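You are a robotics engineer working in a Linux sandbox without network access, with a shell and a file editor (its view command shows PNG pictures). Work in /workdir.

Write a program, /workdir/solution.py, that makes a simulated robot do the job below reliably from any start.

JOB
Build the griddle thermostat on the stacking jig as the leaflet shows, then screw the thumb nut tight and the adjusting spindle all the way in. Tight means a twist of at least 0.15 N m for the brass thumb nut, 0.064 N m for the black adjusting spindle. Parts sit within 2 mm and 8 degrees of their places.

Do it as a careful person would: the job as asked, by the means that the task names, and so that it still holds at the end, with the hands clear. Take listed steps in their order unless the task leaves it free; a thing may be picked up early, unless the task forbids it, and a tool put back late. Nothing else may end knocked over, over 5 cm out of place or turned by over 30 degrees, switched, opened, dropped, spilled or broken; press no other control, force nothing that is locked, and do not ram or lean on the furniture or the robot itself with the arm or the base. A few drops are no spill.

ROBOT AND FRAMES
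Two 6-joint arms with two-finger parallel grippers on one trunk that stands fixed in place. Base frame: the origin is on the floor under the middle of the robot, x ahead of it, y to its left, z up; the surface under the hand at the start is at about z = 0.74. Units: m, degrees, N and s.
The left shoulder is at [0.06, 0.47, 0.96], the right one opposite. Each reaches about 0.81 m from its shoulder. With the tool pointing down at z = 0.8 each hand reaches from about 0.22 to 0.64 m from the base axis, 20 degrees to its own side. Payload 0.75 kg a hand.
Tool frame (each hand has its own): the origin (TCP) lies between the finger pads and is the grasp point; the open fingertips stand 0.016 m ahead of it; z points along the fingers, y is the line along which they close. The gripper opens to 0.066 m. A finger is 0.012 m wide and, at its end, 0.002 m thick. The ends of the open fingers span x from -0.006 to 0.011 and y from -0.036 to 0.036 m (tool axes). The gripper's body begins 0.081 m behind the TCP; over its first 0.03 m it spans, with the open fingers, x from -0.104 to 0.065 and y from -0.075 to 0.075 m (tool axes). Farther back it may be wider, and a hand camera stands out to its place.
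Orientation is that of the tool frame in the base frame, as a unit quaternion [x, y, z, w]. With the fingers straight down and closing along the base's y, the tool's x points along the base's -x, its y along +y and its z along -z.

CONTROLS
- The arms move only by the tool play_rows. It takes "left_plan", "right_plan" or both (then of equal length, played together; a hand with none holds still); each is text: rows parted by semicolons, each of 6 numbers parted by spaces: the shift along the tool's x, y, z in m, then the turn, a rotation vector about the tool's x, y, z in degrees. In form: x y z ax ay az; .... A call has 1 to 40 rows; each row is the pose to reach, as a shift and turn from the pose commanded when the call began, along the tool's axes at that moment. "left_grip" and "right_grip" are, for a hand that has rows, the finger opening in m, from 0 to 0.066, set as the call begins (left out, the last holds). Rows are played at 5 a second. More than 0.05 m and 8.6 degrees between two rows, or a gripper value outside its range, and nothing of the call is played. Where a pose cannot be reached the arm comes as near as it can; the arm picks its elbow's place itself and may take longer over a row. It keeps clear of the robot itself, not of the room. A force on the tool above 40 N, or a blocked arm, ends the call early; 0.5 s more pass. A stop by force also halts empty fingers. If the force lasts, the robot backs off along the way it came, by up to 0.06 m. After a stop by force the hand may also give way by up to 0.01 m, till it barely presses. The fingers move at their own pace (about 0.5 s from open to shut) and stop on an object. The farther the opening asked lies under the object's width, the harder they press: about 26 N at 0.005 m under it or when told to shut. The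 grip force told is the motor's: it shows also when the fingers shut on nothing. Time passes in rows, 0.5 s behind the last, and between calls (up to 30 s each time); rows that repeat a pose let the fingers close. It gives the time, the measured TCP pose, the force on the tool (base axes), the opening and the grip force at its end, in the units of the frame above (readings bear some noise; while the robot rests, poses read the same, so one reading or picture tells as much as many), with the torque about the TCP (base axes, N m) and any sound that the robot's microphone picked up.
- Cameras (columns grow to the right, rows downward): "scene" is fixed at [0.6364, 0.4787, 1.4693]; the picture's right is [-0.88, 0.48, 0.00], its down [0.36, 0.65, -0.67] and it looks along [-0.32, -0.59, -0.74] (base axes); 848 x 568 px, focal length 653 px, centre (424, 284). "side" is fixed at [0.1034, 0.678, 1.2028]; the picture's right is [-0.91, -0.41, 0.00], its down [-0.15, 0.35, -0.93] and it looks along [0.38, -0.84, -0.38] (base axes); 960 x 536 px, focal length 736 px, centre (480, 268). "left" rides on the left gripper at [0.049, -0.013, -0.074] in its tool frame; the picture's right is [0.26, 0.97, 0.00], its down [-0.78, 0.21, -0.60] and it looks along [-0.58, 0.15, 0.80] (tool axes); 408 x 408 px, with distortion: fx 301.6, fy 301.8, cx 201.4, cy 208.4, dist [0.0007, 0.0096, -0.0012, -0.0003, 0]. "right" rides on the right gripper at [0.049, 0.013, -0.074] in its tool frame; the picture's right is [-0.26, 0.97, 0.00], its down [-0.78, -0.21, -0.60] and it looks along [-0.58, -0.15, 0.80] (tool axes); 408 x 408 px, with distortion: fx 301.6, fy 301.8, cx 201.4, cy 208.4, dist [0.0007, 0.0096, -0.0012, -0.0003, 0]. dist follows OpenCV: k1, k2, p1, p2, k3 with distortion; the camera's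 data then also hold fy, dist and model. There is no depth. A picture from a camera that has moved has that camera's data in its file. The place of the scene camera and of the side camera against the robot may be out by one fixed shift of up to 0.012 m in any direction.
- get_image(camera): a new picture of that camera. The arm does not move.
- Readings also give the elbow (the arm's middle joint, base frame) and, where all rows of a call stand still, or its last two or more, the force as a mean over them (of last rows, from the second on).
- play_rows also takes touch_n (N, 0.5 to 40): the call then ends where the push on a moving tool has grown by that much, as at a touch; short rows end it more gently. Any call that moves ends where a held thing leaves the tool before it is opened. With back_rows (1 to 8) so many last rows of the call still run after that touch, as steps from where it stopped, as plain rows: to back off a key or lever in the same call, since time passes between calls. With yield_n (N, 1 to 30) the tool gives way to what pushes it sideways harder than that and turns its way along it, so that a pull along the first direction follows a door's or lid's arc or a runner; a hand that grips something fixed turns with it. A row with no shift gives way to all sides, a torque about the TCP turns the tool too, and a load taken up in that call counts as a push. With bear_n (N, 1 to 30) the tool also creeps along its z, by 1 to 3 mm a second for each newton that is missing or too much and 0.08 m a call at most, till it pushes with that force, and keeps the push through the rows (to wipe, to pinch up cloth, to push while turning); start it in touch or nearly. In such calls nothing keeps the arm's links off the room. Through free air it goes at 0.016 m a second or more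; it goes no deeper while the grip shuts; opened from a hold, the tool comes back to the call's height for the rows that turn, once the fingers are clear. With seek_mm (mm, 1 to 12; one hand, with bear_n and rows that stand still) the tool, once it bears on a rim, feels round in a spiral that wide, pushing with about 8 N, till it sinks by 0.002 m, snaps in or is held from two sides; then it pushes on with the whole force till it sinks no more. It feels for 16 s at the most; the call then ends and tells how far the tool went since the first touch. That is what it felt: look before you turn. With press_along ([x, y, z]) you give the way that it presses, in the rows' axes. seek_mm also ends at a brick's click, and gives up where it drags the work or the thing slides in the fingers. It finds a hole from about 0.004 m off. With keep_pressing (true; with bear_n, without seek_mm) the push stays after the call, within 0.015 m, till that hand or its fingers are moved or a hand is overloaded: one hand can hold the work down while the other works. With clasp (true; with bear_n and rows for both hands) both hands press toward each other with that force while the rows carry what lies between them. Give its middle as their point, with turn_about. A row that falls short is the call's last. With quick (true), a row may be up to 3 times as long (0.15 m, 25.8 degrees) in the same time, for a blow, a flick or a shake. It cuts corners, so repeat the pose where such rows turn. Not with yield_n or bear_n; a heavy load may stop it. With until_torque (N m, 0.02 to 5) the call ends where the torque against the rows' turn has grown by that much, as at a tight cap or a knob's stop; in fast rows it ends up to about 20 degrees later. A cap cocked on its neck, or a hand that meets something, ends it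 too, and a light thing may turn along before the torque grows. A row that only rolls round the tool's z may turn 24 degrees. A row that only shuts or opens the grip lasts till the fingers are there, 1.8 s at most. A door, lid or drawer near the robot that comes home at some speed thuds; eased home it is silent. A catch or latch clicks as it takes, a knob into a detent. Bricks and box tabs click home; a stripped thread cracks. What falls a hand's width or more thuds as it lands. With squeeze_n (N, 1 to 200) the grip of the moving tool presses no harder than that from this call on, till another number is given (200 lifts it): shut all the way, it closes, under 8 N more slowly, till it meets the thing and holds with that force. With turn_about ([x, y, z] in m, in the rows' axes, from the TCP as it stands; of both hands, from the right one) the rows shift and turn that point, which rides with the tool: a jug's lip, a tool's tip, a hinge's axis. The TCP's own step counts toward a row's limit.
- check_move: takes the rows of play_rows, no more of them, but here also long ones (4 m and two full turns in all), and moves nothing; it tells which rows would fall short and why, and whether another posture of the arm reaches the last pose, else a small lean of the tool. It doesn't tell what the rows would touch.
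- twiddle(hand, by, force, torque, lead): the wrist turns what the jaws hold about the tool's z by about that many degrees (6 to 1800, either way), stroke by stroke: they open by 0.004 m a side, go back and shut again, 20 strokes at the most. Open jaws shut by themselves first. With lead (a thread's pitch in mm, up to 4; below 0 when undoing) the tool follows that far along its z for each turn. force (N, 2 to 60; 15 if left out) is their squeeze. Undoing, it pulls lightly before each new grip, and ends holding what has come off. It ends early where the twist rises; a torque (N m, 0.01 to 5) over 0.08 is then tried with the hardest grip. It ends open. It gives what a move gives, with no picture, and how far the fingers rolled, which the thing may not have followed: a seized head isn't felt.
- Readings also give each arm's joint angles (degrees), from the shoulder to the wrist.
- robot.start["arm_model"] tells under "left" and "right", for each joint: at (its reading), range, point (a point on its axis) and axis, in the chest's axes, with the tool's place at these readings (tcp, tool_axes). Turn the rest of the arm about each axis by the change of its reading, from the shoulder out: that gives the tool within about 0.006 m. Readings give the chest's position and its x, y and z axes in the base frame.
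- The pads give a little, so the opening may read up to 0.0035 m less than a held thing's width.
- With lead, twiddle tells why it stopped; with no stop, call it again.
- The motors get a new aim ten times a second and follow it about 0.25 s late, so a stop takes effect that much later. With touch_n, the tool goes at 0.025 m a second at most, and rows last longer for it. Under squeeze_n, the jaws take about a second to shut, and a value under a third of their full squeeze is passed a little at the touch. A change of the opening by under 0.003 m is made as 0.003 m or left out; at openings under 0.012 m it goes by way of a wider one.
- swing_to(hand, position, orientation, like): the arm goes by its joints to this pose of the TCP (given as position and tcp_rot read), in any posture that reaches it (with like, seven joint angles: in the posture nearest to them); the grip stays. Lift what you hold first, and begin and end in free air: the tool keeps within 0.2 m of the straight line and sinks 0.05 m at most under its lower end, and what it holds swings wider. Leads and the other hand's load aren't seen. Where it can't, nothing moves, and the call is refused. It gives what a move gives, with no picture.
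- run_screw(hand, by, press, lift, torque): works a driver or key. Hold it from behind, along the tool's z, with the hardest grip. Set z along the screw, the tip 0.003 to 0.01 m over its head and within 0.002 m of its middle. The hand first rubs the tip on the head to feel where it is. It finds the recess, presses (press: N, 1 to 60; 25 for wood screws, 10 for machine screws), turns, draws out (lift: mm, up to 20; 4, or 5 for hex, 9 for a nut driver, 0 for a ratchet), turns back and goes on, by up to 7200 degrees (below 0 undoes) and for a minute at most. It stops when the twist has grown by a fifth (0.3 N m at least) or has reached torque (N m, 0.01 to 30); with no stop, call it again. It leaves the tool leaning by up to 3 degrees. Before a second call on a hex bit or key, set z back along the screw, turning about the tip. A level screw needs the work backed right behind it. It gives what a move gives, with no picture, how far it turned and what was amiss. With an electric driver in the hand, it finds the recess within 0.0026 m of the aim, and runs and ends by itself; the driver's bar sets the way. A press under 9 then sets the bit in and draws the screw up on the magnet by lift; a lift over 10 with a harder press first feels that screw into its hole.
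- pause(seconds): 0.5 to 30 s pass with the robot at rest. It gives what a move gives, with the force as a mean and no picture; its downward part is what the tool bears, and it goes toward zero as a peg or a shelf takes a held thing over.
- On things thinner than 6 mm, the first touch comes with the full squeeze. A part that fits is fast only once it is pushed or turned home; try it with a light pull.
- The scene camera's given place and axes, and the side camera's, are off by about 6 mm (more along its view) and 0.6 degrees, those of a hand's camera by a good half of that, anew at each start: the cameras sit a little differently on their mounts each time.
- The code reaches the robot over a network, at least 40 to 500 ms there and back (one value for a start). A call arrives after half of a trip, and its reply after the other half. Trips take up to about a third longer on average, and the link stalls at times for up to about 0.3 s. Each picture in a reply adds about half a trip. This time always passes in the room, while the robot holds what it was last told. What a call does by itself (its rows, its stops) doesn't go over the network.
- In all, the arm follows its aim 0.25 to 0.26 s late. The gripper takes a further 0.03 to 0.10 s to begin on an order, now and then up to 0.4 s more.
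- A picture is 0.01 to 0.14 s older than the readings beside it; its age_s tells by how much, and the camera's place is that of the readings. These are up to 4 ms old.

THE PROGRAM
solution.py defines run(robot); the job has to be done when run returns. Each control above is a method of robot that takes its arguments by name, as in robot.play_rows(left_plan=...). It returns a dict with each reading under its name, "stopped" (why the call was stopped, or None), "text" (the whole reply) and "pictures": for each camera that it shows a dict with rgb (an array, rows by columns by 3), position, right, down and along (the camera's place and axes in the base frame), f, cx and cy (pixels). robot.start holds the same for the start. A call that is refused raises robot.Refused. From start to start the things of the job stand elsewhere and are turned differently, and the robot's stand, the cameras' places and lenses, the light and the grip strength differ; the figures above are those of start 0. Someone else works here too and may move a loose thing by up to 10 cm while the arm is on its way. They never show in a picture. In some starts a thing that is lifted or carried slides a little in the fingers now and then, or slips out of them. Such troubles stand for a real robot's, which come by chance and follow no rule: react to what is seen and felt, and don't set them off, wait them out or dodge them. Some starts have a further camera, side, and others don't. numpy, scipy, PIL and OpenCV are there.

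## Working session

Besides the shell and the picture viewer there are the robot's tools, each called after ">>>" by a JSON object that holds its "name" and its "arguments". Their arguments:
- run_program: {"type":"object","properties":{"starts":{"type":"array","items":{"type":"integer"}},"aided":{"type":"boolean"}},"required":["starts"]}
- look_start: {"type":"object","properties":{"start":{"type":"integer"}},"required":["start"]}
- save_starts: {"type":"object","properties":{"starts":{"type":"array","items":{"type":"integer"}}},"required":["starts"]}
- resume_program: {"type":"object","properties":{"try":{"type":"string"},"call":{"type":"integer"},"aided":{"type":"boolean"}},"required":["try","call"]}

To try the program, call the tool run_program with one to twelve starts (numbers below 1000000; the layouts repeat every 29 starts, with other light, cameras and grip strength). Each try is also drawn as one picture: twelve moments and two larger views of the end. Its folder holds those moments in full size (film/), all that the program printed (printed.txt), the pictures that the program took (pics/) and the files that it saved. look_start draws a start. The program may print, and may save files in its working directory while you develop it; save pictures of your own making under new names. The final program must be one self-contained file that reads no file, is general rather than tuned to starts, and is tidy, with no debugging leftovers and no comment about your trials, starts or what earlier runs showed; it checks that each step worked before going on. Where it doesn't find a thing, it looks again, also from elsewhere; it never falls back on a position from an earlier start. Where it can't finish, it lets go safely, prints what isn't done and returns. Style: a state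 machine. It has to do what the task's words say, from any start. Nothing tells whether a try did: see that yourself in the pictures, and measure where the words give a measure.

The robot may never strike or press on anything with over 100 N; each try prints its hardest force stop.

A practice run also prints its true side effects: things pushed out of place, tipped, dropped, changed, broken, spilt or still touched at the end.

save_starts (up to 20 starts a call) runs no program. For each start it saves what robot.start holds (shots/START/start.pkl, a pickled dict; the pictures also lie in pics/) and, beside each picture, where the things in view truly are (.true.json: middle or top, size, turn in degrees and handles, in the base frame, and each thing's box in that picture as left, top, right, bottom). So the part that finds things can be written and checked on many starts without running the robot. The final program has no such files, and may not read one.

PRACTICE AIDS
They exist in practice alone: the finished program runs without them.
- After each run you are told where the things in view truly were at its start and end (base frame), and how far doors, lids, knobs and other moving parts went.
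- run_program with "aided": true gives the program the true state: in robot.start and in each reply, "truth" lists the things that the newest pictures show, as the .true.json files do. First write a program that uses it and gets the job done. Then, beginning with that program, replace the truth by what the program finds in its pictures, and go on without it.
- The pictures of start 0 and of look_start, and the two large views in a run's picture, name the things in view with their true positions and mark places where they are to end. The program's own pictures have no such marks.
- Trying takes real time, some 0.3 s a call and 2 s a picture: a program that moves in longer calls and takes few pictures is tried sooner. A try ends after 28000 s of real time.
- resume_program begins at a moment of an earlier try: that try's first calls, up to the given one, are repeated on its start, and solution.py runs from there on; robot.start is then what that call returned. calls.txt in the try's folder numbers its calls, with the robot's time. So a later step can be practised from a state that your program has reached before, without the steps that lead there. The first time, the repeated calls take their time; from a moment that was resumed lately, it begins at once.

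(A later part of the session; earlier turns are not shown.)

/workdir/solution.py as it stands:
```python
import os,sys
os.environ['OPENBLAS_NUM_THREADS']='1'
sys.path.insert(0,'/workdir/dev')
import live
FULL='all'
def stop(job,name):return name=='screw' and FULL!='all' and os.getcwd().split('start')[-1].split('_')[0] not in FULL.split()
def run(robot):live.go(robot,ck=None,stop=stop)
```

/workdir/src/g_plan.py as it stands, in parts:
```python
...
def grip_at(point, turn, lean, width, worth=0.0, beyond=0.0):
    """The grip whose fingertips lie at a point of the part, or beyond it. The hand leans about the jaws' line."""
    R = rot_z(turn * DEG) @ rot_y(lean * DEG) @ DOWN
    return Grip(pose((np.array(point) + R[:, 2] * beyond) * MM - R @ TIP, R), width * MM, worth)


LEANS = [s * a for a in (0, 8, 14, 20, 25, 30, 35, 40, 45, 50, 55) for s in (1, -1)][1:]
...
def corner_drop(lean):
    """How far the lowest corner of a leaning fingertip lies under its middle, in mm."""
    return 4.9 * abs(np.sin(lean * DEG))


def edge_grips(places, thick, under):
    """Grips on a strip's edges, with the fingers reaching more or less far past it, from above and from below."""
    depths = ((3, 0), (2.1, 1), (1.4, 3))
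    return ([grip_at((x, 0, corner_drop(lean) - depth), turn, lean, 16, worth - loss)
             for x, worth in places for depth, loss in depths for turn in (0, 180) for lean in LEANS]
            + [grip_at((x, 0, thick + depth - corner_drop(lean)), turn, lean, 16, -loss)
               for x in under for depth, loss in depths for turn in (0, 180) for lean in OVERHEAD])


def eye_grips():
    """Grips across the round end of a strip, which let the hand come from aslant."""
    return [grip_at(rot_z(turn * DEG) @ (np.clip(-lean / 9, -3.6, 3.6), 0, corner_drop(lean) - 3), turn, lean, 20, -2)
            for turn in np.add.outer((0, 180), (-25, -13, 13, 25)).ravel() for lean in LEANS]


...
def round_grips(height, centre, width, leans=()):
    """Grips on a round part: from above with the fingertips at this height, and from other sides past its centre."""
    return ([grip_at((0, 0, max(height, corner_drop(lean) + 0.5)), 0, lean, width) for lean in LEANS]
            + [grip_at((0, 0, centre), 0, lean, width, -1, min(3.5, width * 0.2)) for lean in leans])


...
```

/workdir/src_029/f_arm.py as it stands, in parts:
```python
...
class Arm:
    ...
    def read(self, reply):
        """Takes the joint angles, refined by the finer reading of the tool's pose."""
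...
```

```bash
cd /workdir && python3 - <<'E'
def sub(f,a,b):
    s=open(f).read();assert s.count(a)==1,(f,a,s.count(a));open(f,'w').write(s.replace(a,b))
f='src/g_plan.py'
sub(f,"(np.clip(-lean / 9, -3.6, 3.6), 0, corner_drop(lean) - 3)","(reach_past(lean), 0, corner_drop(lean) - 3)")
sub(f,'''def edge_grips(''','''def reach_past(lean):
    """How far past a round rim's axis a leaning fingertip must reach so as not to squeeze it out, in mm."""
    return np.clip(-lean / 9, -3.6, 3.6)


def edge_grips(''')
sub(f,'''    return ([grip_at((0, 0, max(height, corner_drop(lean) + 0.5)), 0, lean, width) for lean in LEANS]
''','''    return ([grip_at((reach_past(lean) * corner_drop(lean) / 5, 0, max(height, corner_drop(lean) + 0.5)), 0, lean, width)
             for lean in LEANS]
''')
E
cat src/a_base.py src/b_shape.py src/c_view.py; sed -n 130,217p src/e_belief.py
```

```text
import itertools

import cv2
import numpy as np
from scipy.optimize import least_squares
from scipy.spatial import ConvexHull
from scipy.spatial.transform import Rotation

MM = 0.001
DEG = np.pi / 180
UP = np.array([0.0, 0.0, 1.0])
TABLE_Z = 0.74
PLATFORM_X, PLATFORM_Z = 0.18, 0.833


# ---------------------------------------------------------------- poses

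def rot_x(a):
    c, s = np.cos(a), np.sin(a)
    return np.array([[1, 0, 0], [0, c, -s], [0, s, c]])


def rot_y(a):
    c, s = np.cos(a), np.sin(a)
    return np.array([[c, 0, s], [0, 1, 0], [-s, 0, c]])


def rot_z(a):
    c, s = np.cos(a), np.sin(a)
    return np.array([[c, -s, 0], [s, c, 0], [0, 0, 1]])


def rot_exp(w):
    return cv2.Rodrigues(np.array(w, float))[0]


def rot_log(R):
    return Rotation.from_matrix(R).as_rotvec()


def cross(a, b):
    a, b = np.asarray(a), np.asarray(b)
    return np.stack([a[..., 1] * b[..., 2] - a[..., 2] * b[..., 1],
                     a[..., 2] * b[..., 0] - a[..., 0] * b[..., 2],
                     a[..., 0] * b[..., 1] - a[..., 1] * b[..., 0]], -1)


def norm(v):
    return np.sqrt(np.sum(np.square(v), -1))


def unit(v):
    return v / (norm(v)[..., None] + 1e-12)


def wrap(a):
    return (a + np.pi) % (2 * np.pi) - np.pi


def pose(p=(0, 0, 0), R=np.eye(3)):
    T = np.eye(4)
    T[:3, :3], T[:3, 3] = R, p
    return T


def inv(T):
    return pose(-T[:3, :3].T @ T[:3, 3], T[:3, :3].T)


def apply(T, P):
    return np.asarray(P) @ T[:3, :3].T + T[:3, 3]


def spread_over(poses, P):
    """The points as they lie at each of several poses."""
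    return np.asarray(P) @ poses[..., :3, :3].swapaxes(-1, -2) + poses[..., None, :3, 3]


def shifted(T, d):
    return pose(T[:3, 3] + d, T[:3, :3])


def nudged(T, d):
    """T shifted by d[:3] and turned about its own origin by d[3:], in the outer frame's axes."""
    return pose(T[:3, 3] + d[:3], rot_exp(d[3:]) @ T[:3, :3])


def gap(A, B):
    """The nudge that takes pose B to pose A."""
    return np.r_[A[:3, 3] - B[:3, 3], rot_log(A[:3, :3] @ B[:3, :3].T)]


def turned_about(T, centre, R):
    return pose(centre + R @ (T[:3, 3] - centre), R @ T[:3, :3])


def nudged_about(T, centre, d):
    return shifted(turned_about(T, centre, rot_exp(d[3:])), d[:3])


def yaw_of(T):
    return np.arctan2(T[1, 0], T[0, 0])


def tilt_of(T):
    return np.arccos(np.clip(T[2, 2], -1, 1))


def skew(v):
    return np.array([[0, -v[2], v[1]], [v[2], 0, -v[0]], [-v[1], v[0], 0]])
# ---------------------------------------------------------------- solid shapes

class Block:
    """A box, given by its spans in mm. With other spans for its top, it tapers."""

    def __init__(self, x, y, z, stuff, top=None):
        spans = ((x, y), top or (x, y))
        self.corner = np.array([[[[spans[k][0][i], spans[k][1][j], z[k]] for k in (0, 1)]
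                                 for j in (0, 1)] for i in (0, 1)]) * MM
        self.stuff, self.rim = stuff, self.corner.reshape(-1, 3)
        self.sides = [np.take(self.corner, end, axis) for axis in range(3) for end in (0, 1)]
        N = unit(np.array([cross(f[1, 1] - f[0, 0], f[0, 1] - f[1, 0]) for f in self.sides]) / MM ** 2)
        middles = np.array([f.mean((0, 1)) for f in self.sides])
        self.N = N * np.sign(np.sum(N * (middles - middles.mean(0)), 1))[:, None]
        self.d = np.sum(self.N * middles, 1)

    def depth(self, P):
        """How far points lie outside (negative inside)."""
        d = P @ self.N.T - self.d
        d = np.maximum(d[..., ::2], d[..., 1::2])
        return norm(np.maximum(d, 0)) + np.minimum(d.max(-1), 0)

    def span(self, P, D):
        """Where the rays P + t D enter and leave."""
        rate = D @ self.N.T
        t = (self.d - P @ self.N.T) / np.where(np.abs(rate) < 1e-9, 1e-9, rate)
        return np.where(rate <= -1e-9, t, -9).max(-1), np.where(rate > -1e-9, t, 9).min(-1)

    def edges(self, step):
        """Per edge: points, and the normals of the two faces that meet there."""
        for (i, j), a, b in itertools.product(((0, 1), (0, 2), (1, 2)), (0, 1), (0, 1)):
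            start, end = np.take(self.sides[2 * i + a], b, j - 1)
            n = int(norm(end - start) / step + 0.63)
            P = start + (end - start) * (np.arange(n)[:, None] + 0.5) / max(n, 1)
            yield P, np.tile(self.N[2 * i + a], (n, 1)), np.tile(self.N[2 * j + b], (n, 1))

    def faces(self, step):
        for f, N in zip(self.sides, self.N):
            n, m = (int(norm(d).max() / step + 0.99) for d in (f[1] - f[0], f[:, 1] - f[:, 0]))
            u, v = ((np.arange(k)[:, None] + 0.5) / k for k in (n, m))
            rows = f[0] + (f[1] - f[0]) * u[:, None]
            P = (rows[:, :1] + (rows[:, 1:] - rows[:, :1]) * v).reshape(-1, 3)
            yield P, np.tile(N, (len(P), 1))


class Rod:
    """An upright cylinder or blunt cone, given in mm. As a bore it is cut out of a shape."""

    def __init__(self, d, z, stuff=None, at=(0, 0)):
        self.r0, self.r1 = np.broadcast_to(d, 2) * MM / 2
        self.z0, self.z1 = np.array(z) * MM
        self.at = np.array(at) * MM
        self.stuff = stuff
        self.rim = np.r_[self.circle(self.r0, self.z0, self.r0 / 2)[0], self.circle(self.r1, self.z1, self.r1 / 2)[0]]

    def radius(self, z):
        return self.r0 + (self.r1 - self.r0) * np.clip((z - self.z0) / (self.z1 - self.z0), 0, 1)

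    def depth(self, P):
        z = P[..., 2]
        a, b = norm(P[..., :2] - self.at) - self.radius(z), np.maximum(self.z0 - z, z - self.z1)
        return np.hypot(np.maximum(a, 0), np.maximum(b, 0)) + np.minimum(np.maximum(a, b), 0)

    def span(self, P, D, radius=None):
        r = radius or min(self.r0, self.r1) * 0.7 + max(self.r0, self.r1) * 0.3
        x, y = P[:, 0] - self.at[0], P[:, 1] - self.at[1]
        a = D[:, 0] ** 2 + D[:, 1] ** 2 + 1e-12
        b = x * D[:, 0] + y * D[:, 1]
        root = np.sqrt(np.maximum(b * b - a * (x * x + y * y - r * r), 0))
        dz = np.where(np.abs(D[:, 2]) < 1e-9, 1e-9, D[:, 2])
        t0, t1 = (self.z0 - P[:, 2]) / dz, (self.z1 - P[:, 2]) / dz
        return np.maximum((-b - root) / a, np.minimum(t0, t1)), np.minimum((-b + root) / a, np.maximum(t0, t1))

    def circle(self, r, z, step):
        n = max(6, int(2 * np.pi * r / step + 0.63))
        a = (np.arange(n) + 0.5) * 2 * np.pi / n
        out = np.stack([np.cos(a), np.sin(a), 0 * a], 1)
        return np.r_[self.at, z] + out * r, out

    def edges(self, step):
        for r, z, s in ((self.r0, self.z0, -1), (self.r1, self.z1, 1)):
            P, out = self.circle(r, z, step)
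            yield P, out, np.tile(s * UP, (len(P), 1))

    def levels(self, step):
        n = int((self.z1 - self.z0) / step + 0.63)
        return self.z0 + (self.z1 - self.z0) * (np.arange(n) + 0.5) / max(n, 1)

    def faces(self, step):
        for z in self.levels(step):
            yield self.circle(self.radius(z), z, step)
        for r, z, s in ((self.r0, self.z0, -1), (self.r1, self.z1, 1)):
            for ring in np.arange(r - min(step, r) * 0.55, 0, -step * 0.8):
                P = self.circle(ring, z, step)[0]
                yield P, np.tile(s * UP, (len(P), 1))


class Shape:
    """Blocks and rods less bores, with sample points on the edges and faces."""

    def __init__(self, solids, bores=(), marks=(), step=1.3):
        self.solids, self.bores, self.step = solids, bores, step * MM
        found = [self._edge(*e, s.stuff, 1) for s in solids for e in s.edges(self.step)]
        found += [self._edge(*e, None, -1) for b in bores for e in b.edges(self.step)]
        for mark in marks:
            P, out = mark.circle(mark.r1, mark.z1, self.step)
            found.append((P, cross(UP, out), out, np.tile(UP, (len(P), 1)), np.ones(len(P))))
        self.P, self.T, self.N1, self.N2, self.W = (np.concatenate(c) for c in zip(*found))
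        self.flanks = [(s.at, z, s.radius(z), (s.r1 - s.r0) / (s.z1 - s.z0))
                       for s in solids if isinstance(s, Rod) for z in s.levels(self.step)]
        self.flanks = [np.array(c) for c in zip(*self.flanks)]
        skin = [(P, N, np.full(len(P), s.stuff)) for s in solids for P, N in s.faces(1.6 * self.step)]
        P, N, stuff = (np.concatenate(c) for c in zip(*skin))
        keep = (self.depth(P + 0.2 * MM * N) > 0) & (self.depth(P - 0.2 * MM * N) < 0)
        for mark in marks:
            keep &= mark.depth(P) > MM
        self.skin, self.skin_normal, self.skin_stuff = P[keep], N[keep], stuff[keep]
        self.hull = self.P[ConvexHull(self.P).vertices]
        self.centre = (self.P.min(0) + self.P.max(0)) / 2
        self.reach = norm(self.P - self.centre).max()

    def _edge(self, P, A, B, stuff, side):
        """Keeps the samples of a primitive's edge that are an edge of the whole shape."""
        A = A * side
        filled = sum(self.depth(P + 0.12 * MM * (i * A + j * B)) < 0 for i in (-1, 1) for j in (-1, 1))
        keep = (filled == 1) | (filled == 3)
        weight = np.where(filled == 1, 1.0, 0.25)
        B = np.where((filled == 3)[:, None], -B, B)
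        return P[keep], unit(cross(A, B))[keep], A[keep], B[keep], weight[keep]

    def depth(self, P, bored=True):
        d = np.min([s.depth(P) for s in self.solids], 0)
        for b in self.bores if bored else ():
            d = np.maximum(d, -b.depth(P))
        return d

    def hides(self, P, eye):
        """Which of the points are hidden from the eye by this shape, all in its own frame."""
        D = unit(eye - P)
        hidden = np.zeros(len(P), bool)
        near = np.flatnonzero(norm(cross(self.centre - P, D)) < self.reach)
        if len(near):
            P, D = P[near], D[near]
            holes = [b.span(P, D, max(b.r0, b.r1)) for b in self.bores]
            for s in self.solids:
                a, b = s.span(P, D)
                a = np.maximum(a, 0)
                hit = b - a > 0.25 * MM
                for c, d in holes:
                    hit &= (c > a + 0.25 * MM) | (d < b - 0.25 * MM)
                hidden[near] |= hit
        return hidden

    def outline(self, eye, up):
        """Edge samples as seen from the eye: points, tangents, weights and outward directions."""
        D = unit(eye - self.P)
        a, b = np.sum(D * self.N1, 1), np.sum(D * self.N2, 1)
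        P, T, out = self.P, self.T, (self.N1 + self.N2) * ((a > 0) != (b > 0))[:, None]
        W = self.W * np.where(np.minimum(self.N1 @ up, self.N2 @ up) < -0.8, 0.12, 1)
        keep = (a > 0) | (b > 0)
        if self.flanks:
            at, z, r, slope = self.flanks
            to_eye = eye[:2] - at
            c = (r + slope * (eye[2] - z)) / (norm(to_eye) + 1e-9)
            for s in (-1, 1):
                ang = np.arctan2(to_eye[:, 1], to_eye[:, 0]) + s * np.arccos(np.clip(c, -1, 1))
                radial = np.c_[np.cos(ang), np.sin(ang), 0 * ang]
                Q = np.c_[at, z] + radial * r[:, None]
                P, T = np.r_[P, Q], np.r_[T, unit(UP + radial * slope[:, None])]
                W, out = np.r_[W, np.ones(len(Q))], np.r_[out, radial]
                keep = np.r_[keep, np.abs(c) < 0.95]
        return P, T, W, out, keep
# ---------------------------------------------------------------- pictures and edge fitting

TO_OPPONENT = np.array([[0.33, 0.42, 0.25], [0.8, -0.8, 0.0], [0.3, 0.3, -0.6]], np.float32)
WAYS = 8


class View:
    """One picture, free of distortion, with the pose T of its camera."""

    def __init__(self, pic):
        self.f, self.c = pic['f'], np.array([pic['cx'], pic['cy']], float)
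        rgb = np.ascontiguousarray(pic['rgb'][..., :3])
        self.h, self.w = rgb.shape[:2]
        if pic.get('dist') is not None:
            K = np.array([[self.f, 0, self.c[0]], [0, pic['fy'], self.c[1]], [0, 0, 1]])
            plain = np.array([[self.f, 0, self.c[0]], [0, self.f, self.c[1]], [0, 0, 1]])
            maps = cv2.initUndistortRectifyMap(K, np.array(pic['dist']), None, plain, (self.w, self.h), cv2.CV_32FC1)
            rgb = cv2.remap(rgb, *maps, cv2.INTER_CUBIC, borderMode=cv2.BORDER_REPLICATE)
        self.rgb = rgb
        u, _, vt = np.linalg.svd(np.array([pic['right'], pic['down'], pic['along']]).T)
        self.T = pose(pic['position'], u @ vt)
        self._img = self._ways = None

    @property
    def img(self):
        if self._img is None:
            self._img = cv2.GaussianBlur(self.rgb.astype(np.float32) @ TO_OPPONENT.T, (0, 0), 0.6)
        return self._img

    @property
    def ways(self):
        """For each of a few directions, how clear an edge runs across it at each pixel (0 to 1)."""
        if self._ways is None:
            gx, gy = (cv2.Sobel(self.img, cv2.CV_32F, *d, scale=0.125) for d in ((1, 0), (0, 1)))
            xx, xy, yy = (gx * gx).sum(2), (gx * gy).sum(2), (gy * gy).sum(2)
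            total = xx + yy + 1e-6
            strength = total / (total + 36)
            self._ways = np.empty((WAYS, self.h, self.w), np.float32)
            for k in range(WAYS):
                c, s = np.cos(k * np.pi / WAYS), np.sin(k * np.pi / WAYS)
                self._ways[k] = strength * ((c * c * xx + 2 * c * s * xy + s * s * yy) / total) ** 4
        return self._ways

    def forget(self):
        self._img = self._ways = None

    def project(self, P):
        C = (P - self.T[:3, 3]) @ self.T[:3, :3]
        return C[..., :2] / np.maximum(C[..., 2:], 1e-4) * self.f + self.c

    def ray(self, uv):
        xy = (np.asarray(uv, float) - self.c) / self.f
        return unit(np.concatenate([xy, np.ones_like(xy[..., :1])], -1) @ self.T[:3, :3].T)

    def on_plane(self, uv, z):
        D = self.ray(uv)
        return self.T[:3, 3] + D * ((z - self.T[2, 3]) / np.minimum(D[..., 2], -1e-3))[..., None]

    def shows(self, uv, margin=2):
        return (uv >= margin).all(-1) & (uv[..., 0] < self.w - 1 - margin) & (uv[..., 1] < self.h - 1 - margin)


class Trace:
    """The edges that a shape at pose T shows in a view."""

    def __init__(self, view, shape, T, others=(), every=1):
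        eye = view.T[:3, 3]
        own_eye = apply(inv(T), eye)
        P, tangent, weight, out, keep = shape.outline(own_eye, T[2, :3])
        index = np.flatnonzero(keep)[::every]
        index = index[view.shows(view.project(apply(T, P[index])))]
        index = index[~shape.hides(P[index] + 0.15 * MM * unit(own_eye - P[index]), own_eye)]
        for other, place in others:
            to_other = inv(place)
            index = index[~other.hides(apply(to_other @ T, P[index]), apply(to_other, eye))]
        self.view, self.index = view, index
        self.own, self.own_tangent, self.own_out, self.weight = P[index], tangent[index], out[index], weight[index]
        self.place(T)

    def place(self, T):
        view = self.view
        self.P = apply(T, self.own)
        self.uv = view.project(self.P)
        along = view.project(self.P + 0.1 * MM * self.own_tangent @ T[:3, :3].T) - self.uv
        self.length = norm(along) / (0.1 * MM)
        self.normal = unit(along) @ np.array([[0, 1], [-1, 0]])

    def measure(self, spread):
        """Looks across each edge sample for the picture's edge: offsets in pixels, and trust in them."""
        view = self.view
        if not len(self.uv):
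            return np.zeros(0), np.zeros(0)
        step = 0.5 if spread < 2.1 else 1.0
        s = np.arange(-np.ceil(2.2 * spread + 1.5), np.ceil(2.2 * spread + 1.5) + 0.1, step)
        at = (self.uv[:, None] + self.normal[:, None] * s[:, None]).astype(np.float32)
        side = (self.normal[:, None] @ np.array([[0, 0.9], [-0.9, 0]])).astype(np.float32)
        profile = sum(cv2.remap(view.img, at + k * side, None, cv2.INTER_LINEAR, borderMode=cv2.BORDER_REPLICATE)
                      for k in (-1, 0, 1)) / 3
        slope = norm(profile[:, 2:] - profile[:, :-2]) / (2 * step)
        a, b, c = slope[:, :-2], slope[:, 1:-1], slope[:, 2:]
        peak = (b >= a) & (b > c) & view.shows(at[:, 2:-2], 1)
        where = s[2:-2] + step * np.clip(0.5 * (a - c) / np.minimum(a - 2 * b + c, -1e-6), -0.5, 0.5)
        odds = peak * b * b / (b * b + 36) * np.exp(-0.5 * (where / spread) ** 2)
        total = odds.sum(1) + 1e-9
        offset = (odds * where).sum(1) / total
        scatter = (odds * (where - offset[:, None]) ** 2).sum(1) / total
        self.match = odds.max(1)
        return offset, self.weight * total / (total + 0.25) / (1 + 4 * scatter / spread ** 2)

    def slopes(self):
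        """Pixels across the edge for each metre that a sample moves, in the base frame."""
        view = self.view
        C = (self.P - view.T[:3, 3]) @ view.T[:3, :3]
        g = np.c_[self.normal, -np.sum(self.normal * C[:, :2], 1) / C[:, 2]] * (view.f / C[:, 2:])
        return g @ view.T[:3, :3].T

    def jacobian(self, centre):
        """Pixels across the edge for a nudge of the shape about this centre."""
        g = self.slopes()
        return np.c_[g, cross(self.P - centre, g)]


def best_shift(trace, reach, doubt):
    """The shift of the traced edges in their picture that matches best, and the match (0 to 1)."""
    view = trace.view
    shown = view.shows(trace.uv)
    uv, normal, weight = trace.uv[shown], trace.normal[shown], trace.weight[shown]
    if weight.sum() < 6:
        return np.zeros(2), 0.0
    ways = np.pad(view.ways, ((0, 0), (reach, reach + 1), (reach, reach + 1)), constant_values=0.1)
    way = np.round(np.arctan2(normal[:, 1], normal[:, 0]) / np.pi * WAYS).astype(int) % WAYS
    score = np.zeros((2 * reach + 1, 2 * reach + 1), np.float32)
    for (u, v), k, w in zip((uv + 0.5).astype(int), way, weight):
        score += w * ways[k, v:v + 2 * reach + 1, u:u + 2 * reach + 1]
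    score = cv2.GaussianBlur(score, (0, 0), 1.0)
    far = (np.arange(-reach, reach + 1) / doubt) ** 2
    v, u = np.unravel_index((score / (1 + 0.03 * (far + far[:, None]))).argmax(), score.shape)
    return np.array([u - reach, v - reach], float), score[v, u] / weight.sum()
    def align(self, view, arm, thing, T):
        """Takes in, roughly, that a picture shows a thing at this pose as reckoned from the view's."""
        centre = apply(thing.T, thing.shape.centre)
        seen = arm.camera @ inv(view.T) @ T
        sideways = np.linalg.svd([centre - arm.camera[:3, 3]])[2][1:]
        pick = np.r_[np.c_[sideways, np.zeros((2, 3))], [[0, 0, 0, 0, 0, 1]]]
        A = pick @ (self.effect(thing, None, centre) - arm.camera_effect(centre, len(self.P)))
        to_centre = pose(thing.shape.centre)
        gain = self.P @ A.T @ np.linalg.inv(A @ self.P @ A.T + np.diag([2 * MM, 2 * MM, DEG]) ** 2)
        d = gain @ pick @ gap(seen @ to_centre, thing.T @ to_centre)
        self.P = self.P - gain @ A @ self.P
        for node in self.arms + self.things:
            node.set(node.state(), d[node.at])

    def observe(self, view, arm):
        """Fits all that shows in a hand camera's picture. Gives each thing's match (0 to 1)."""
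        states, P = [n.state() for n in self.arms + self.things], self.P
        matches = self.fit(view, arm, states)
        if max((match for thing, match in matches.items() if thing.kind in FIXTURES), default=1) < 0.42:
            P[arm.at[18:], arm.at[18:]] += spread_of(3, 0.3) ** 2
            self.P = P
            matches = self.fit(view, arm, states)
        view.forget()
        return matches

    def fit(self, view, arm, states):
        nodes = self.arms + self.things

        def move_to(d):
            for node, state in zip(nodes, states):
                node.set(state, d[node.at])
            view.T = arm.camera

        move_to(np.zeros(len(self.P)))
        d = self.first_guess(view, arm, move_to)
        traces = self.traces(view, arm)
        matches = {}
        for _ in range(2):
            d, H = self.settle(traces, d, move_to)
            matches.update({t.thing: t.quality for t in traces if t.thing})
            poor = [t for t in traces if t.quality < 0.3]
            if not poor:
                break
            traces = [t for t in traces if t not in poor]
        P = np.linalg.inv(H)
        self.P = (P + P.T) / 2
        return matches

    def first_guess(self, view, arm, move_to):
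        """Slides each outline over the picture as far as it may be off, the largest first."""
        P, d = self.P.copy(), np.zeros(len(self.P))
        traces = self.traces(view, arm)
        for trace in sorted(traces, key=lambda t: (t.thing is not None, -t.weight.sum())):
            C = (trace.centre - view.T[:3, 3]) @ view.T[:3, :3]
            A = np.c_[np.eye(2), -C[:2] / C[2]] @ view.T[:3, :3].T @ trace.A[:3] * view.f / C[2]
            doubt = np.sqrt(np.linalg.eigvalsh(A @ P @ A.T)[1])
            if doubt < 2:
                continue
            trace.place(self.bodies()[trace.body][1])
            shift, match = best_shift(trace, int(min(3 * doubt, 55)), doubt)
            if match > 0.25:
                gain = P @ A.T @ np.linalg.inv(A @ P @ A.T + np.eye(2) * (1 + doubt / 15) ** 2)
                d, P = d + gain @ shift, P - gain @ A @ P
                move_to(d)
        self.guess = P
        return d

    def settle(self, traces, d, move_to):
        prior = np.linalg.inv(self.P)
        for t in traces:
            J = t.jacobian(t.centre)
            t.first = np.clip(1.5 * np.sqrt(np.mean(np.sum(J @ (t.A @ self.guess @ t.A.T) * J, 1))), 1.2, 6)
        for share in np.linspace(0, 1, 8):
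            H, g = prior.copy(), -prior @ d
            bodies = self.bodies()
            for t in traces:
                t.place(bodies[t.body][1])
                spread = t.first * (0.8 / t.first) ** share
                offset, weight = t.measure(spread)
                J = t.jacobian(t.centre)
                weighted = J.T * (weight * 0.3 / spread ** 2)
                damp = np.linalg.inv(np.eye(6) + weighted @ J @ self.TRACE_NOISE)
                H += t.A.T @ damp @ weighted @ J @ t.A
                g += t.A.T @ damp @ weighted @ offset
                t.quality = t.match @ t.weight / t.weight.sum()
            d = d + np.linalg.solve(H, g)
            move_to(d)
        return d, H
```

```bash
cd /workdir && cat build.py && wc -l src/*.py && diff -r src src_029 | head -120
```

```text
import glob
parts=[open(f).read().strip('\n') for f in sorted(glob.glob('/workdir/src/*.py'))]
open('/workdir/solution.py','w').write('\n\n\n'.join(parts)+'\n')
   110 src/a_base.py
   172 src/b_shape.py
   138 src/c_view.py
    83 src/d_things.py
   217 src/e_belief.py
   220 src/f_arm.py
   375 src/g_plan.py
   301 src/h_search.py
   293 src/i_bench.py
   477 src/j_job.py
  2386 total
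diff -r src/g_plan.py src_029/g_plan.py
41,45d40
< def reach_past(lean):
<     """How far past a round rim's axis a leaning fingertip must reach so as not to squeeze it out, in mm."""
<     return np.clip(-lean / 9, -3.6, 3.6)
< 
< 
57,58c52,54
<     return [grip_at(rot_z(turn * DEG) @ (reach_past(lean), 0, corner_drop(lean) - 3), turn, lean, 20, -2)
<             for turn in np.add.outer((0, 180), (-25, -13, 13, 25)).ravel() for lean in LEANS]
---
>     return [grip_at(rot_z(turn * DEG) @ (-4.9 * np.sin(lean * DEG), 0, corner_drop(lean) - depth), turn, lean, 20, worth)
>             for depth, worth in ((3, -2), (1.6, -4)) for turn in np.add.outer((0, 180), (-25, -13, 13, 25)).ravel()
>             for lean in LEANS]
73,74c69
<     return ([grip_at((reach_past(lean) * corner_drop(lean) / 5, 0, max(height, corner_drop(lean) + 0.5)), 0, lean, width)
<              for lean in LEANS]
---
>     return ([grip_at((0, 0, max(height, corner_drop(lean) + 0.5)), 0, lean, width) for lean in LEANS]
```

```bash
cd /workdir && cat src/a_base.py src/b_shape.py src/c_view.py
```

```text
import itertools

import cv2
import numpy as np
from scipy.optimize import least_squares
from scipy.spatial import ConvexHull
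from scipy.spatial.transform import Rotation

MM = 0.001
DEG = np.pi / 180
UP = np.array([0.0, 0.0, 1.0])
TABLE_Z = 0.74
PLATFORM_X, PLATFORM_Z = 0.18, 0.833


# ---------------------------------------------------------------- poses

def rot_x(a):
    c, s = np.cos(a), np.sin(a)
    return np.array([[1, 0, 0], [0, c, -s], [0, s, c]])


def rot_y(a):
    c, s = np.cos(a), np.sin(a)
    return np.array([[c, 0, s], [0, 1, 0], [-s, 0, c]])


def rot_z(a):
    c, s = np.cos(a), np.sin(a)
    return np.array([[c, -s, 0], [s, c, 0], [0, 0, 1]])


def rot_exp(w):
    return cv2.Rodrigues(np.array(w, float))[0]


def rot_log(R):
    return Rotation.from_matrix(R).as_rotvec()


def cross(a, b):
    a, b = np.asarray(a), np.asarray(b)
    return np.stack([a[..., 1] * b[..., 2] - a[..., 2] * b[..., 1],
                     a[..., 2] * b[..., 0] - a[..., 0] * b[..., 2],
                     a[..., 0] * b[..., 1] - a[..., 1] * b[..., 0]], -1)


def norm(v):
    return np.sqrt(np.sum(np.square(v), -1))


def unit(v):
    return v / (norm(v)[..., None] + 1e-12)


def wrap(a):
    return (a + np.pi) % (2 * np.pi) - np.pi


def pose(p=(0, 0, 0), R=np.eye(3)):
    T = np.eye(4)
    T[:3, :3], T[:3, 3] = R, p
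    return T


def inv(T):
    return pose(-T[:3, :3].T @ T[:3, 3], T[:3, :3].T)


def apply(T, P):
    return np.asarray(P) @ T[:3, :3].T + T[:3, 3]


def spread_over(poses, P):
    """The points as they lie at each of several poses."""
    return np.asarray(P) @ poses[..., :3, :3].swapaxes(-1, -2) + poses[..., None, :3, 3]


def shifted(T, d):
    return pose(T[:3, 3] + d, T[:3, :3])


def nudged(T, d):
    """T shifted by d[:3] and turned about its own origin by d[3:], in the outer frame's axes."""
    return pose(T[:3, 3] + d[:3], rot_exp(d[3:]) @ T[:3, :3])


def gap(A, B):
    """The nudge that takes pose B to pose A."""
    return np.r_[A[:3, 3] - B[:3, 3], rot_log(A[:3, :3] @ B[:3, :3].T)]


def turned_about(T, centre, R):
    return pose(centre + R @ (T[:3, 3] - centre), R @ T[:3, :3])


def nudged_about(T, centre, d):
    return shifted(turned_about(T, centre, rot_exp(d[3:])), d[:3])


def yaw_of(T):
    return np.arctan2(T[1, 0], T[0, 0])


def tilt_of(T):
    return np.arccos(np.clip(T[2, 2], -1, 1))


def skew(v):
    return np.array([[0, -v[2], v[1]], [v[2], 0, -v[0]], [-v[1], v[0], 0]])
# ---------------------------------------------------------------- solid shapes

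class Block:
    """A box, given by its spans in mm. With other spans for its top, it tapers."""

    def __init__(self, x, y, z, stuff, top=None):
        spans = ((x, y), top or (x, y))
        self.corner = np.array([[[[spans[k][0][i], spans[k][1][j], z[k]] for k in (0, 1)]
                                 for j in (0, 1)] for i in (0, 1)]) * MM
        self.stuff, self.rim = stuff, self.corner.reshape(-1, 3)
        self.sides = [np.take(self.corner, end, axis) for axis in range(3) for end in (0, 1)]
        N = unit(np.array([cross(f[1, 1] - f[0, 0], f[0, 1] - f[1, 0]) for f in self.sides]) / MM ** 2)
        middles = np.array([f.mean((0, 1)) for f in self.sides])
        self.N = N * np.sign(np.sum(N * (middles - middles.mean(0)), 1))[:, None]
        self.d = np.sum(self.N * middles, 1)

    def depth(self, P):
        """How far points lie outside (negative inside)."""
        d = P @ self.N.T - self.d
        d = np.maximum(d[..., ::2], d[..., 1::2])
        return norm(np.maximum(d, 0)) + np.minimum(d.max(-1), 0)

    def span(self, P, D):
        """Where the rays P + t D enter and leave."""
        rate = D @ self.N.T
        t = (self.d - P @ self.N.T) / np.where(np.abs(rate) < 1e-9, 1e-9, rate)
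        return np.where(rate <= -1e-9, t, -9).max(-1), np.where(rate > -1e-9, t, 9).min(-1)

    def edges(self, step):
        """Per edge: points, and the normals of the two faces that meet there."""
        for (i, j), a, b in itertools.product(((0, 1), (0, 2), (1, 2)), (0, 1), (0, 1)):
            start, end = np.take(self.sides[2 * i + a], b, j - 1)
            n = int(norm(end - start) / step + 0.63)
            P = start + (end - start) * (np.arange(n)[:, None] + 0.5) / max(n, 1)
            yield P, np.tile(self.N[2 * i + a], (n, 1)), np.tile(self.N[2 * j + b], (n, 1))

    def faces(self, step):
        for f, N in zip(self.sides, self.N):
            n, m = (int(norm(d).max() / step + 0.99) for d in (f[1] - f[0], f[:, 1] - f[:, 0]))
            u, v = ((np.arange(k)[:, None] + 0.5) / k for k in (n, m))
            rows = f[0] + (f[1] - f[0]) * u[:, None]
            P = (rows[:, :1] + (rows[:, 1:] - rows[:, :1]) * v).reshape(-1, 3)
            yield P, np.tile(N, (len(P), 1))


class Rod:
    """An upright cylinder or blunt cone, given in mm. As a bore it is cut out of a shape."""

    def __init__(self, d, z, stuff=None, at=(0, 0)):
        self.r0, self.r1 = np.broadcast_to(d, 2) * MM / 2
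        self.z0, self.z1 = np.array(z) * MM
        self.at = np.array(at) * MM
        self.stuff = stuff
        self.rim = np.r_[self.circle(self.r0, self.z0, self.r0 / 2)[0], self.circle(self.r1, self.z1, self.r1 / 2)[0]]

    def radius(self, z):
        return self.r0 + (self.r1 - self.r0) * np.clip((z - self.z0) / (self.z1 - self.z0), 0, 1)

    def depth(self, P):
        z = P[..., 2]
        a, b = norm(P[..., :2] - self.at) - self.radius(z), np.maximum(self.z0 - z, z - self.z1)
        return np.hypot(np.maximum(a, 0), np.maximum(b, 0)) + np.minimum(np.maximum(a, b), 0)

    def span(self, P, D, radius=None):
        r = radius or min(self.r0, self.r1) * 0.7 + max(self.r0, self.r1) * 0.3
        x, y = P[:, 0] - self.at[0], P[:, 1] - self.at[1]
        a = D[:, 0] ** 2 + D[:, 1] ** 2 + 1e-12
        b = x * D[:, 0] + y * D[:, 1]
        root = np.sqrt(np.maximum(b * b - a * (x * x + y * y - r * r), 0))
        dz = np.where(np.abs(D[:, 2]) < 1e-9, 1e-9, D[:, 2])
        t0, t1 = (self.z0 - P[:, 2]) / dz, (self.z1 - P[:, 2]) / dz
        return np.maximum((-b - root) / a, np.minimum(t0, t1)), np.minimum((-b + root) / a, np.maximum(t0, t1))

    def circle(self, r, z, step):
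        n = max(6, int(2 * np.pi * r / step + 0.63))
        a = (np.arange(n) + 0.5) * 2 * np.pi / n
        out = np.stack([np.cos(a), np.sin(a), 0 * a], 1)
        return np.r_[self.at, z] + out * r, out

    def edges(self, step):
        for r, z, s in ((self.r0, self.z0, -1), (self.r1, self.z1, 1)):
            P, out = self.circle(r, z, step)
            yield P, out, np.tile(s * UP, (len(P), 1))

    def levels(self, step):
        n = int((self.z1 - self.z0) / step + 0.63)
        return self.z0 + (self.z1 - self.z0) * (np.arange(n) + 0.5) / max(n, 1)

    def faces(self, step):
        for z in self.levels(step):
            yield self.circle(self.radius(z), z, step)
        for r, z, s in ((self.r0, self.z0, -1), (self.r1, self.z1, 1)):
            for ring in np.arange(r - min(step, r) * 0.55, 0, -step * 0.8):
                P = self.circle(ring, z, step)[0]
                yield P, np.tile(s * UP, (len(P), 1))


class Shape:
    """Blocks and rods less bores, with sample points on the edges and faces."""

    def __init__(self, solids, bores=(), marks=(), step=1.3):
        self.solids, self.bores, self.step = solids, bores, step * MM
        found = [self._edge(*e, s.stuff, 1) for s in solids for e in s.edges(self.step)]
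        found += [self._edge(*e, None, -1) for b in bores for e in b.edges(self.step)]
        for mark in marks:
            P, out = mark.circle(mark.r1, mark.z1, self.step)
            found.append((P, cross(UP, out), out, np.tile(UP, (len(P), 1)), np.ones(len(P))))
        self.P, self.T, self.N1, self.N2, self.W = (np.concatenate(c) for c in zip(*found))
        self.flanks = [(s.at, z, s.radius(z), (s.r1 - s.r0) / (s.z1 - s.z0))
                       for s in solids if isinstance(s, Rod) for z in s.levels(self.step)]
        self.flanks = [np.array(c) for c in zip(*self.flanks)]
        skin = [(P, N, np.full(len(P), s.stuff)) for s in solids for P, N in s.faces(1.6 * self.step)]
        P, N, stuff = (np.concatenate(c) for c in zip(*skin))
        keep = (self.depth(P + 0.2 * MM * N) > 0) & (self.depth(P - 0.2 * MM * N) < 0)
        for mark in marks:
            keep &= mark.depth(P) > MM
        self.skin, self.skin_normal, self.skin_stuff = P[keep], N[keep], stuff[keep]
        self.hull = self.P[ConvexHull(self.P).vertices]
        self.centre = (self.P.min(0) + self.P.max(0)) / 2
        self.reach = norm(self.P - self.centre).max()

    def _edge(self, P, A, B, stuff, side):
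        """Keeps the samples of a primitive's edge that are an edge of the whole shape."""
        A = A * side
        filled = sum(self.depth(P + 0.12 * MM * (i * A + j * B)) < 0 for i in (-1, 1) for j in (-1, 1))
        keep = (filled == 1) | (filled == 3)
        weight = np.where(filled == 1, 1.0, 0.25)
        B = np.where((filled == 3)[:, None], -B, B)
        return P[keep], unit(cross(A, B))[keep], A[keep], B[keep], weight[keep]

    def depth(self, P, bored=True):
        d = np.min([s.depth(P) for s in self.solids], 0)
        for b in self.bores if bored else ():
            d = np.maximum(d, -b.depth(P))
        return d

    def hides(self, P, eye):
        """Which of the points are hidden from the eye by this shape, all in its own frame."""
        D = unit(eye - P)
        hidden = np.zeros(len(P), bool)
        near = np.flatnonzero(norm(cross(self.centre - P, D)) < self.reach)
        if len(near):
            P, D = P[near], D[near]
            holes = [b.span(P, D, max(b.r0, b.r1)) for b in self.bores]
            for s in self.solids:
                a, b = s.span(P, D)
                a = np.maximum(a, 0)
                hit = b - a > 0.25 * MM
                for c, d in holes:
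                    hit &= (c > a + 0.25 * MM) | (d < b - 0.25 * MM)
                hidden[near] |= hit
        return hidden

    def outline(self, eye, up):
        """Edge samples as seen from the eye: points, tangents, weights and outward directions."""
        D = unit(eye - self.P)
        a, b = np.sum(D * self.N1, 1), np.sum(D * self.N2, 1)
        P, T, out = self.P, self.T, (self.N1 + self.N2) * ((a > 0) != (b > 0))[:, None]
        W = self.W * np.where(np.minimum(self.N1 @ up, self.N2 @ up) < -0.8, 0.12, 1)
        keep = (a > 0) | (b > 0)
        if self.flanks:
            at, z, r, slope = self.flanks
            to_eye = eye[:2] - at
            c = (r + slope * (eye[2] - z)) / (norm(to_eye) + 1e-9)
            for s in (-1, 1):
                ang = np.arctan2(to_eye[:, 1], to_eye[:, 0]) + s * np.arccos(np.clip(c, -1, 1))
                radial = np.c_[np.cos(ang), np.sin(ang), 0 * ang]
                Q = np.c_[at, z] + radial * r[:, None]
                P, T = np.r_[P, Q], np.r_[T, unit(UP + radial * slope[:, None])]
                W, out = np.r_[W, np.ones(len(Q))], np.r_[out, radial]
                keep = np.r_[keep, np.abs(c) < 0.95]
        return P, T, W, out, keep
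# ---------------------------------------------------------------- pictures and edge fitting

TO_OPPONENT = np.array([[0.33, 0.42, 0.25], [0.8, -0.8, 0.0], [0.3, 0.3, -0.6]], np.float32)
WAYS = 8


class View:
    """One picture, free of distortion, with the pose T of its camera."""

    def __init__(self, pic):
        self.f, self.c = pic['f'], np.array([pic['cx'], pic['cy']], float)
        rgb = np.ascontiguousarray(pic['rgb'][..., :3])
        self.h, self.w = rgb.shape[:2]
        if pic.get('dist') is not None:
            K = np.array([[self.f, 0, self.c[0]], [0, pic['fy'], self.c[1]], [0, 0, 1]])
            plain = np.array([[self.f, 0, self.c[0]], [0, self.f, self.c[1]], [0, 0, 1]])
            maps = cv2.initUndistortRectifyMap(K, np.array(pic['dist']), None, plain, (self.w, self.h), cv2.CV_32FC1)
            rgb = cv2.remap(rgb, *maps, cv2.INTER_CUBIC, borderMode=cv2.BORDER_REPLICATE)
        self.rgb = rgb
        u, _, vt = np.linalg.svd(np.array([pic['right'], pic['down'], pic['along']]).T)
        self.T = pose(pic['position'], u @ vt)
        self._img = self._ways = None

    @property
    def img(self):
        if self._img is None:
            self._img = cv2.GaussianBlur(self.rgb.astype(np.float32) @ TO_OPPONENT.T, (0, 0), 0.6)
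        return self._img

    @property
    def ways(self):
        """For each of a few directions, how clear an edge runs across it at each pixel (0 to 1)."""
        if self._ways is None:
            gx, gy = (cv2.Sobel(self.img, cv2.CV_32F, *d, scale=0.125) for d in ((1, 0), (0, 1)))
            xx, xy, yy = (gx * gx).sum(2), (gx * gy).sum(2), (gy * gy).sum(2)
            total = xx + yy + 1e-6
            strength = total / (total + 36)
            self._ways = np.empty((WAYS, self.h, self.w), np.float32)
            for k in range(WAYS):
                c, s = np.cos(k * np.pi / WAYS), np.sin(k * np.pi / WAYS)
                self._ways[k] = strength * ((c * c * xx + 2 * c * s * xy + s * s * yy) / total) ** 4
        return self._ways

    def forget(self):
        self._img = self._ways = None

    def project(self, P):
        C = (P - self.T[:3, 3]) @ self.T[:3, :3]
        return C[..., :2] / np.maximum(C[..., 2:], 1e-4) * self.f + self.c

    def ray(self, uv):
        xy = (np.asarray(uv, float) - self.c) / self.f
        return unit(np.concatenate([xy, np.ones_like(xy[..., :1])], -1) @ self.T[:3, :3].T)

    def on_plane(self, uv, z):
        D = self.ray(uv)
        return self.T[:3, 3] + D * ((z - self.T[2, 3]) / np.minimum(D[..., 2], -1e-3))[..., None]

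    def shows(self, uv, margin=2):
        return (uv >= margin).all(-1) & (uv[..., 0] < self.w - 1 - margin) & (uv[..., 1] < self.h - 1 - margin)


class Trace:
    """The edges that a shape at pose T shows in a view."""

    def __init__(self, view, shape, T, others=(), every=1):
        eye = view.T[:3, 3]
        own_eye = apply(inv(T), eye)
        P, tangent, weight, out, keep = shape.outline(own_eye, T[2, :3])
        index = np.flatnonzero(keep)[::every]
        index = index[view.shows(view.project(apply(T, P[index])))]
        index = index[~shape.hides(P[index] + 0.15 * MM * unit(own_eye - P[index]), own_eye)]
        for other, place in others:
            to_other = inv(place)
            index = index[~other.hides(apply(to_other @ T, P[index]), apply(to_other, eye))]
        self.view, self.index = view, index
        self.own, self.own_tangent, self.own_out, self.weight = P[index], tangent[index], out[index], weight[index]
        self.place(T)

    def place(self, T):
        view = self.view
        self.P = apply(T, self.own)
        self.uv = view.project(self.P)
        along = view.project(self.P + 0.1 * MM * self.own_tangent @ T[:3, :3].T) - self.uv
        self.length = norm(along) / (0.1 * MM)
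        self.normal = unit(along) @ np.array([[0, 1], [-1, 0]])

    def measure(self, spread):
        """Looks across each edge sample for the picture's edge: offsets in pixels, and trust in them."""
        view = self.view
        if not len(self.uv):
            return np.zeros(0), np.zeros(0)
        step = 0.5 if spread < 2.1 else 1.0
        s = np.arange(-np.ceil(2.2 * spread + 1.5), np.ceil(2.2 * spread + 1.5) + 0.1, step)
        at = (self.uv[:, None] + self.normal[:, None] * s[:, None]).astype(np.float32)
        side = (self.normal[:, None] @ np.array([[0, 0.9], [-0.9, 0]])).astype(np.float32)
        profile = sum(cv2.remap(view.img, at + k * side, None, cv2.INTER_LINEAR, borderMode=cv2.BORDER_REPLICATE)
                      for k in (-1, 0, 1)) / 3
        slope = norm(profile[:, 2:] - profile[:, :-2]) / (2 * step)
        a, b, c = slope[:, :-2], slope[:, 1:-1], slope[:, 2:]
        peak = (b >= a) & (b > c) & view.shows(at[:, 2:-2], 1)
        where = s[2:-2] + step * np.clip(0.5 * (a - c) / np.minimum(a - 2 * b + c, -1e-6), -0.5, 0.5)
        odds = peak * b * b / (b * b + 36) * np.exp(-0.5 * (where / spread) ** 2)
        total = odds.sum(1) + 1e-9
        offset = (odds * where).sum(1) / total
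        scatter = (odds * (where - offset[:, None]) ** 2).sum(1) / total
        self.match = odds.max(1)
        return offset, self.weight * total / (total + 0.25) / (1 + 4 * scatter / spread ** 2)

    def slopes(self):
        """Pixels across the edge for each metre that a sample moves, in the base frame."""
        view = self.view
        C = (self.P - view.T[:3, 3]) @ view.T[:3, :3]
        g = np.c_[self.normal, -np.sum(self.normal * C[:, :2], 1) / C[:, 2]] * (view.f / C[:, 2:])
        return g @ view.T[:3, :3].T

    def jacobian(self, centre):
        """Pixels across the edge for a nudge of the shape about this centre."""
        g = self.slopes()
        return np.c_[g, cross(self.P - centre, g)]


def best_shift(trace, reach, doubt):
    """The shift of the traced edges in their picture that matches best, and the match (0 to 1)."""
    view = trace.view
    shown = view.shows(trace.uv)
    uv, normal, weight = trace.uv[shown], trace.normal[shown], trace.weight[shown]
    if weight.sum() < 6:
        return np.zeros(2), 0.0
    ways = np.pad(view.ways, ((0, 0), (reach, reach + 1), (reach, reach + 1)), constant_values=0.1)
    way = np.round(np.arctan2(normal[:, 1], normal[:, 0]) / np.pi * WAYS).astype(int) % WAYS
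    score = np.zeros((2 * reach + 1, 2 * reach + 1), np.float32)
    for (u, v), k, w in zip((uv + 0.5).astype(int), way, weight):
        score += w * ways[k, v:v + 2 * reach + 1, u:u + 2 * reach + 1]
    score = cv2.GaussianBlur(score, (0, 0), 1.0)
    far = (np.arange(-reach, reach + 1) / doubt) ** 2
    v, u = np.unravel_index((score / (1 + 0.03 * (far + far[:, None]))).argmax(), score.shape)
    return np.array([u - reach, v - reach], float), score[v, u] / weight.sum()
```

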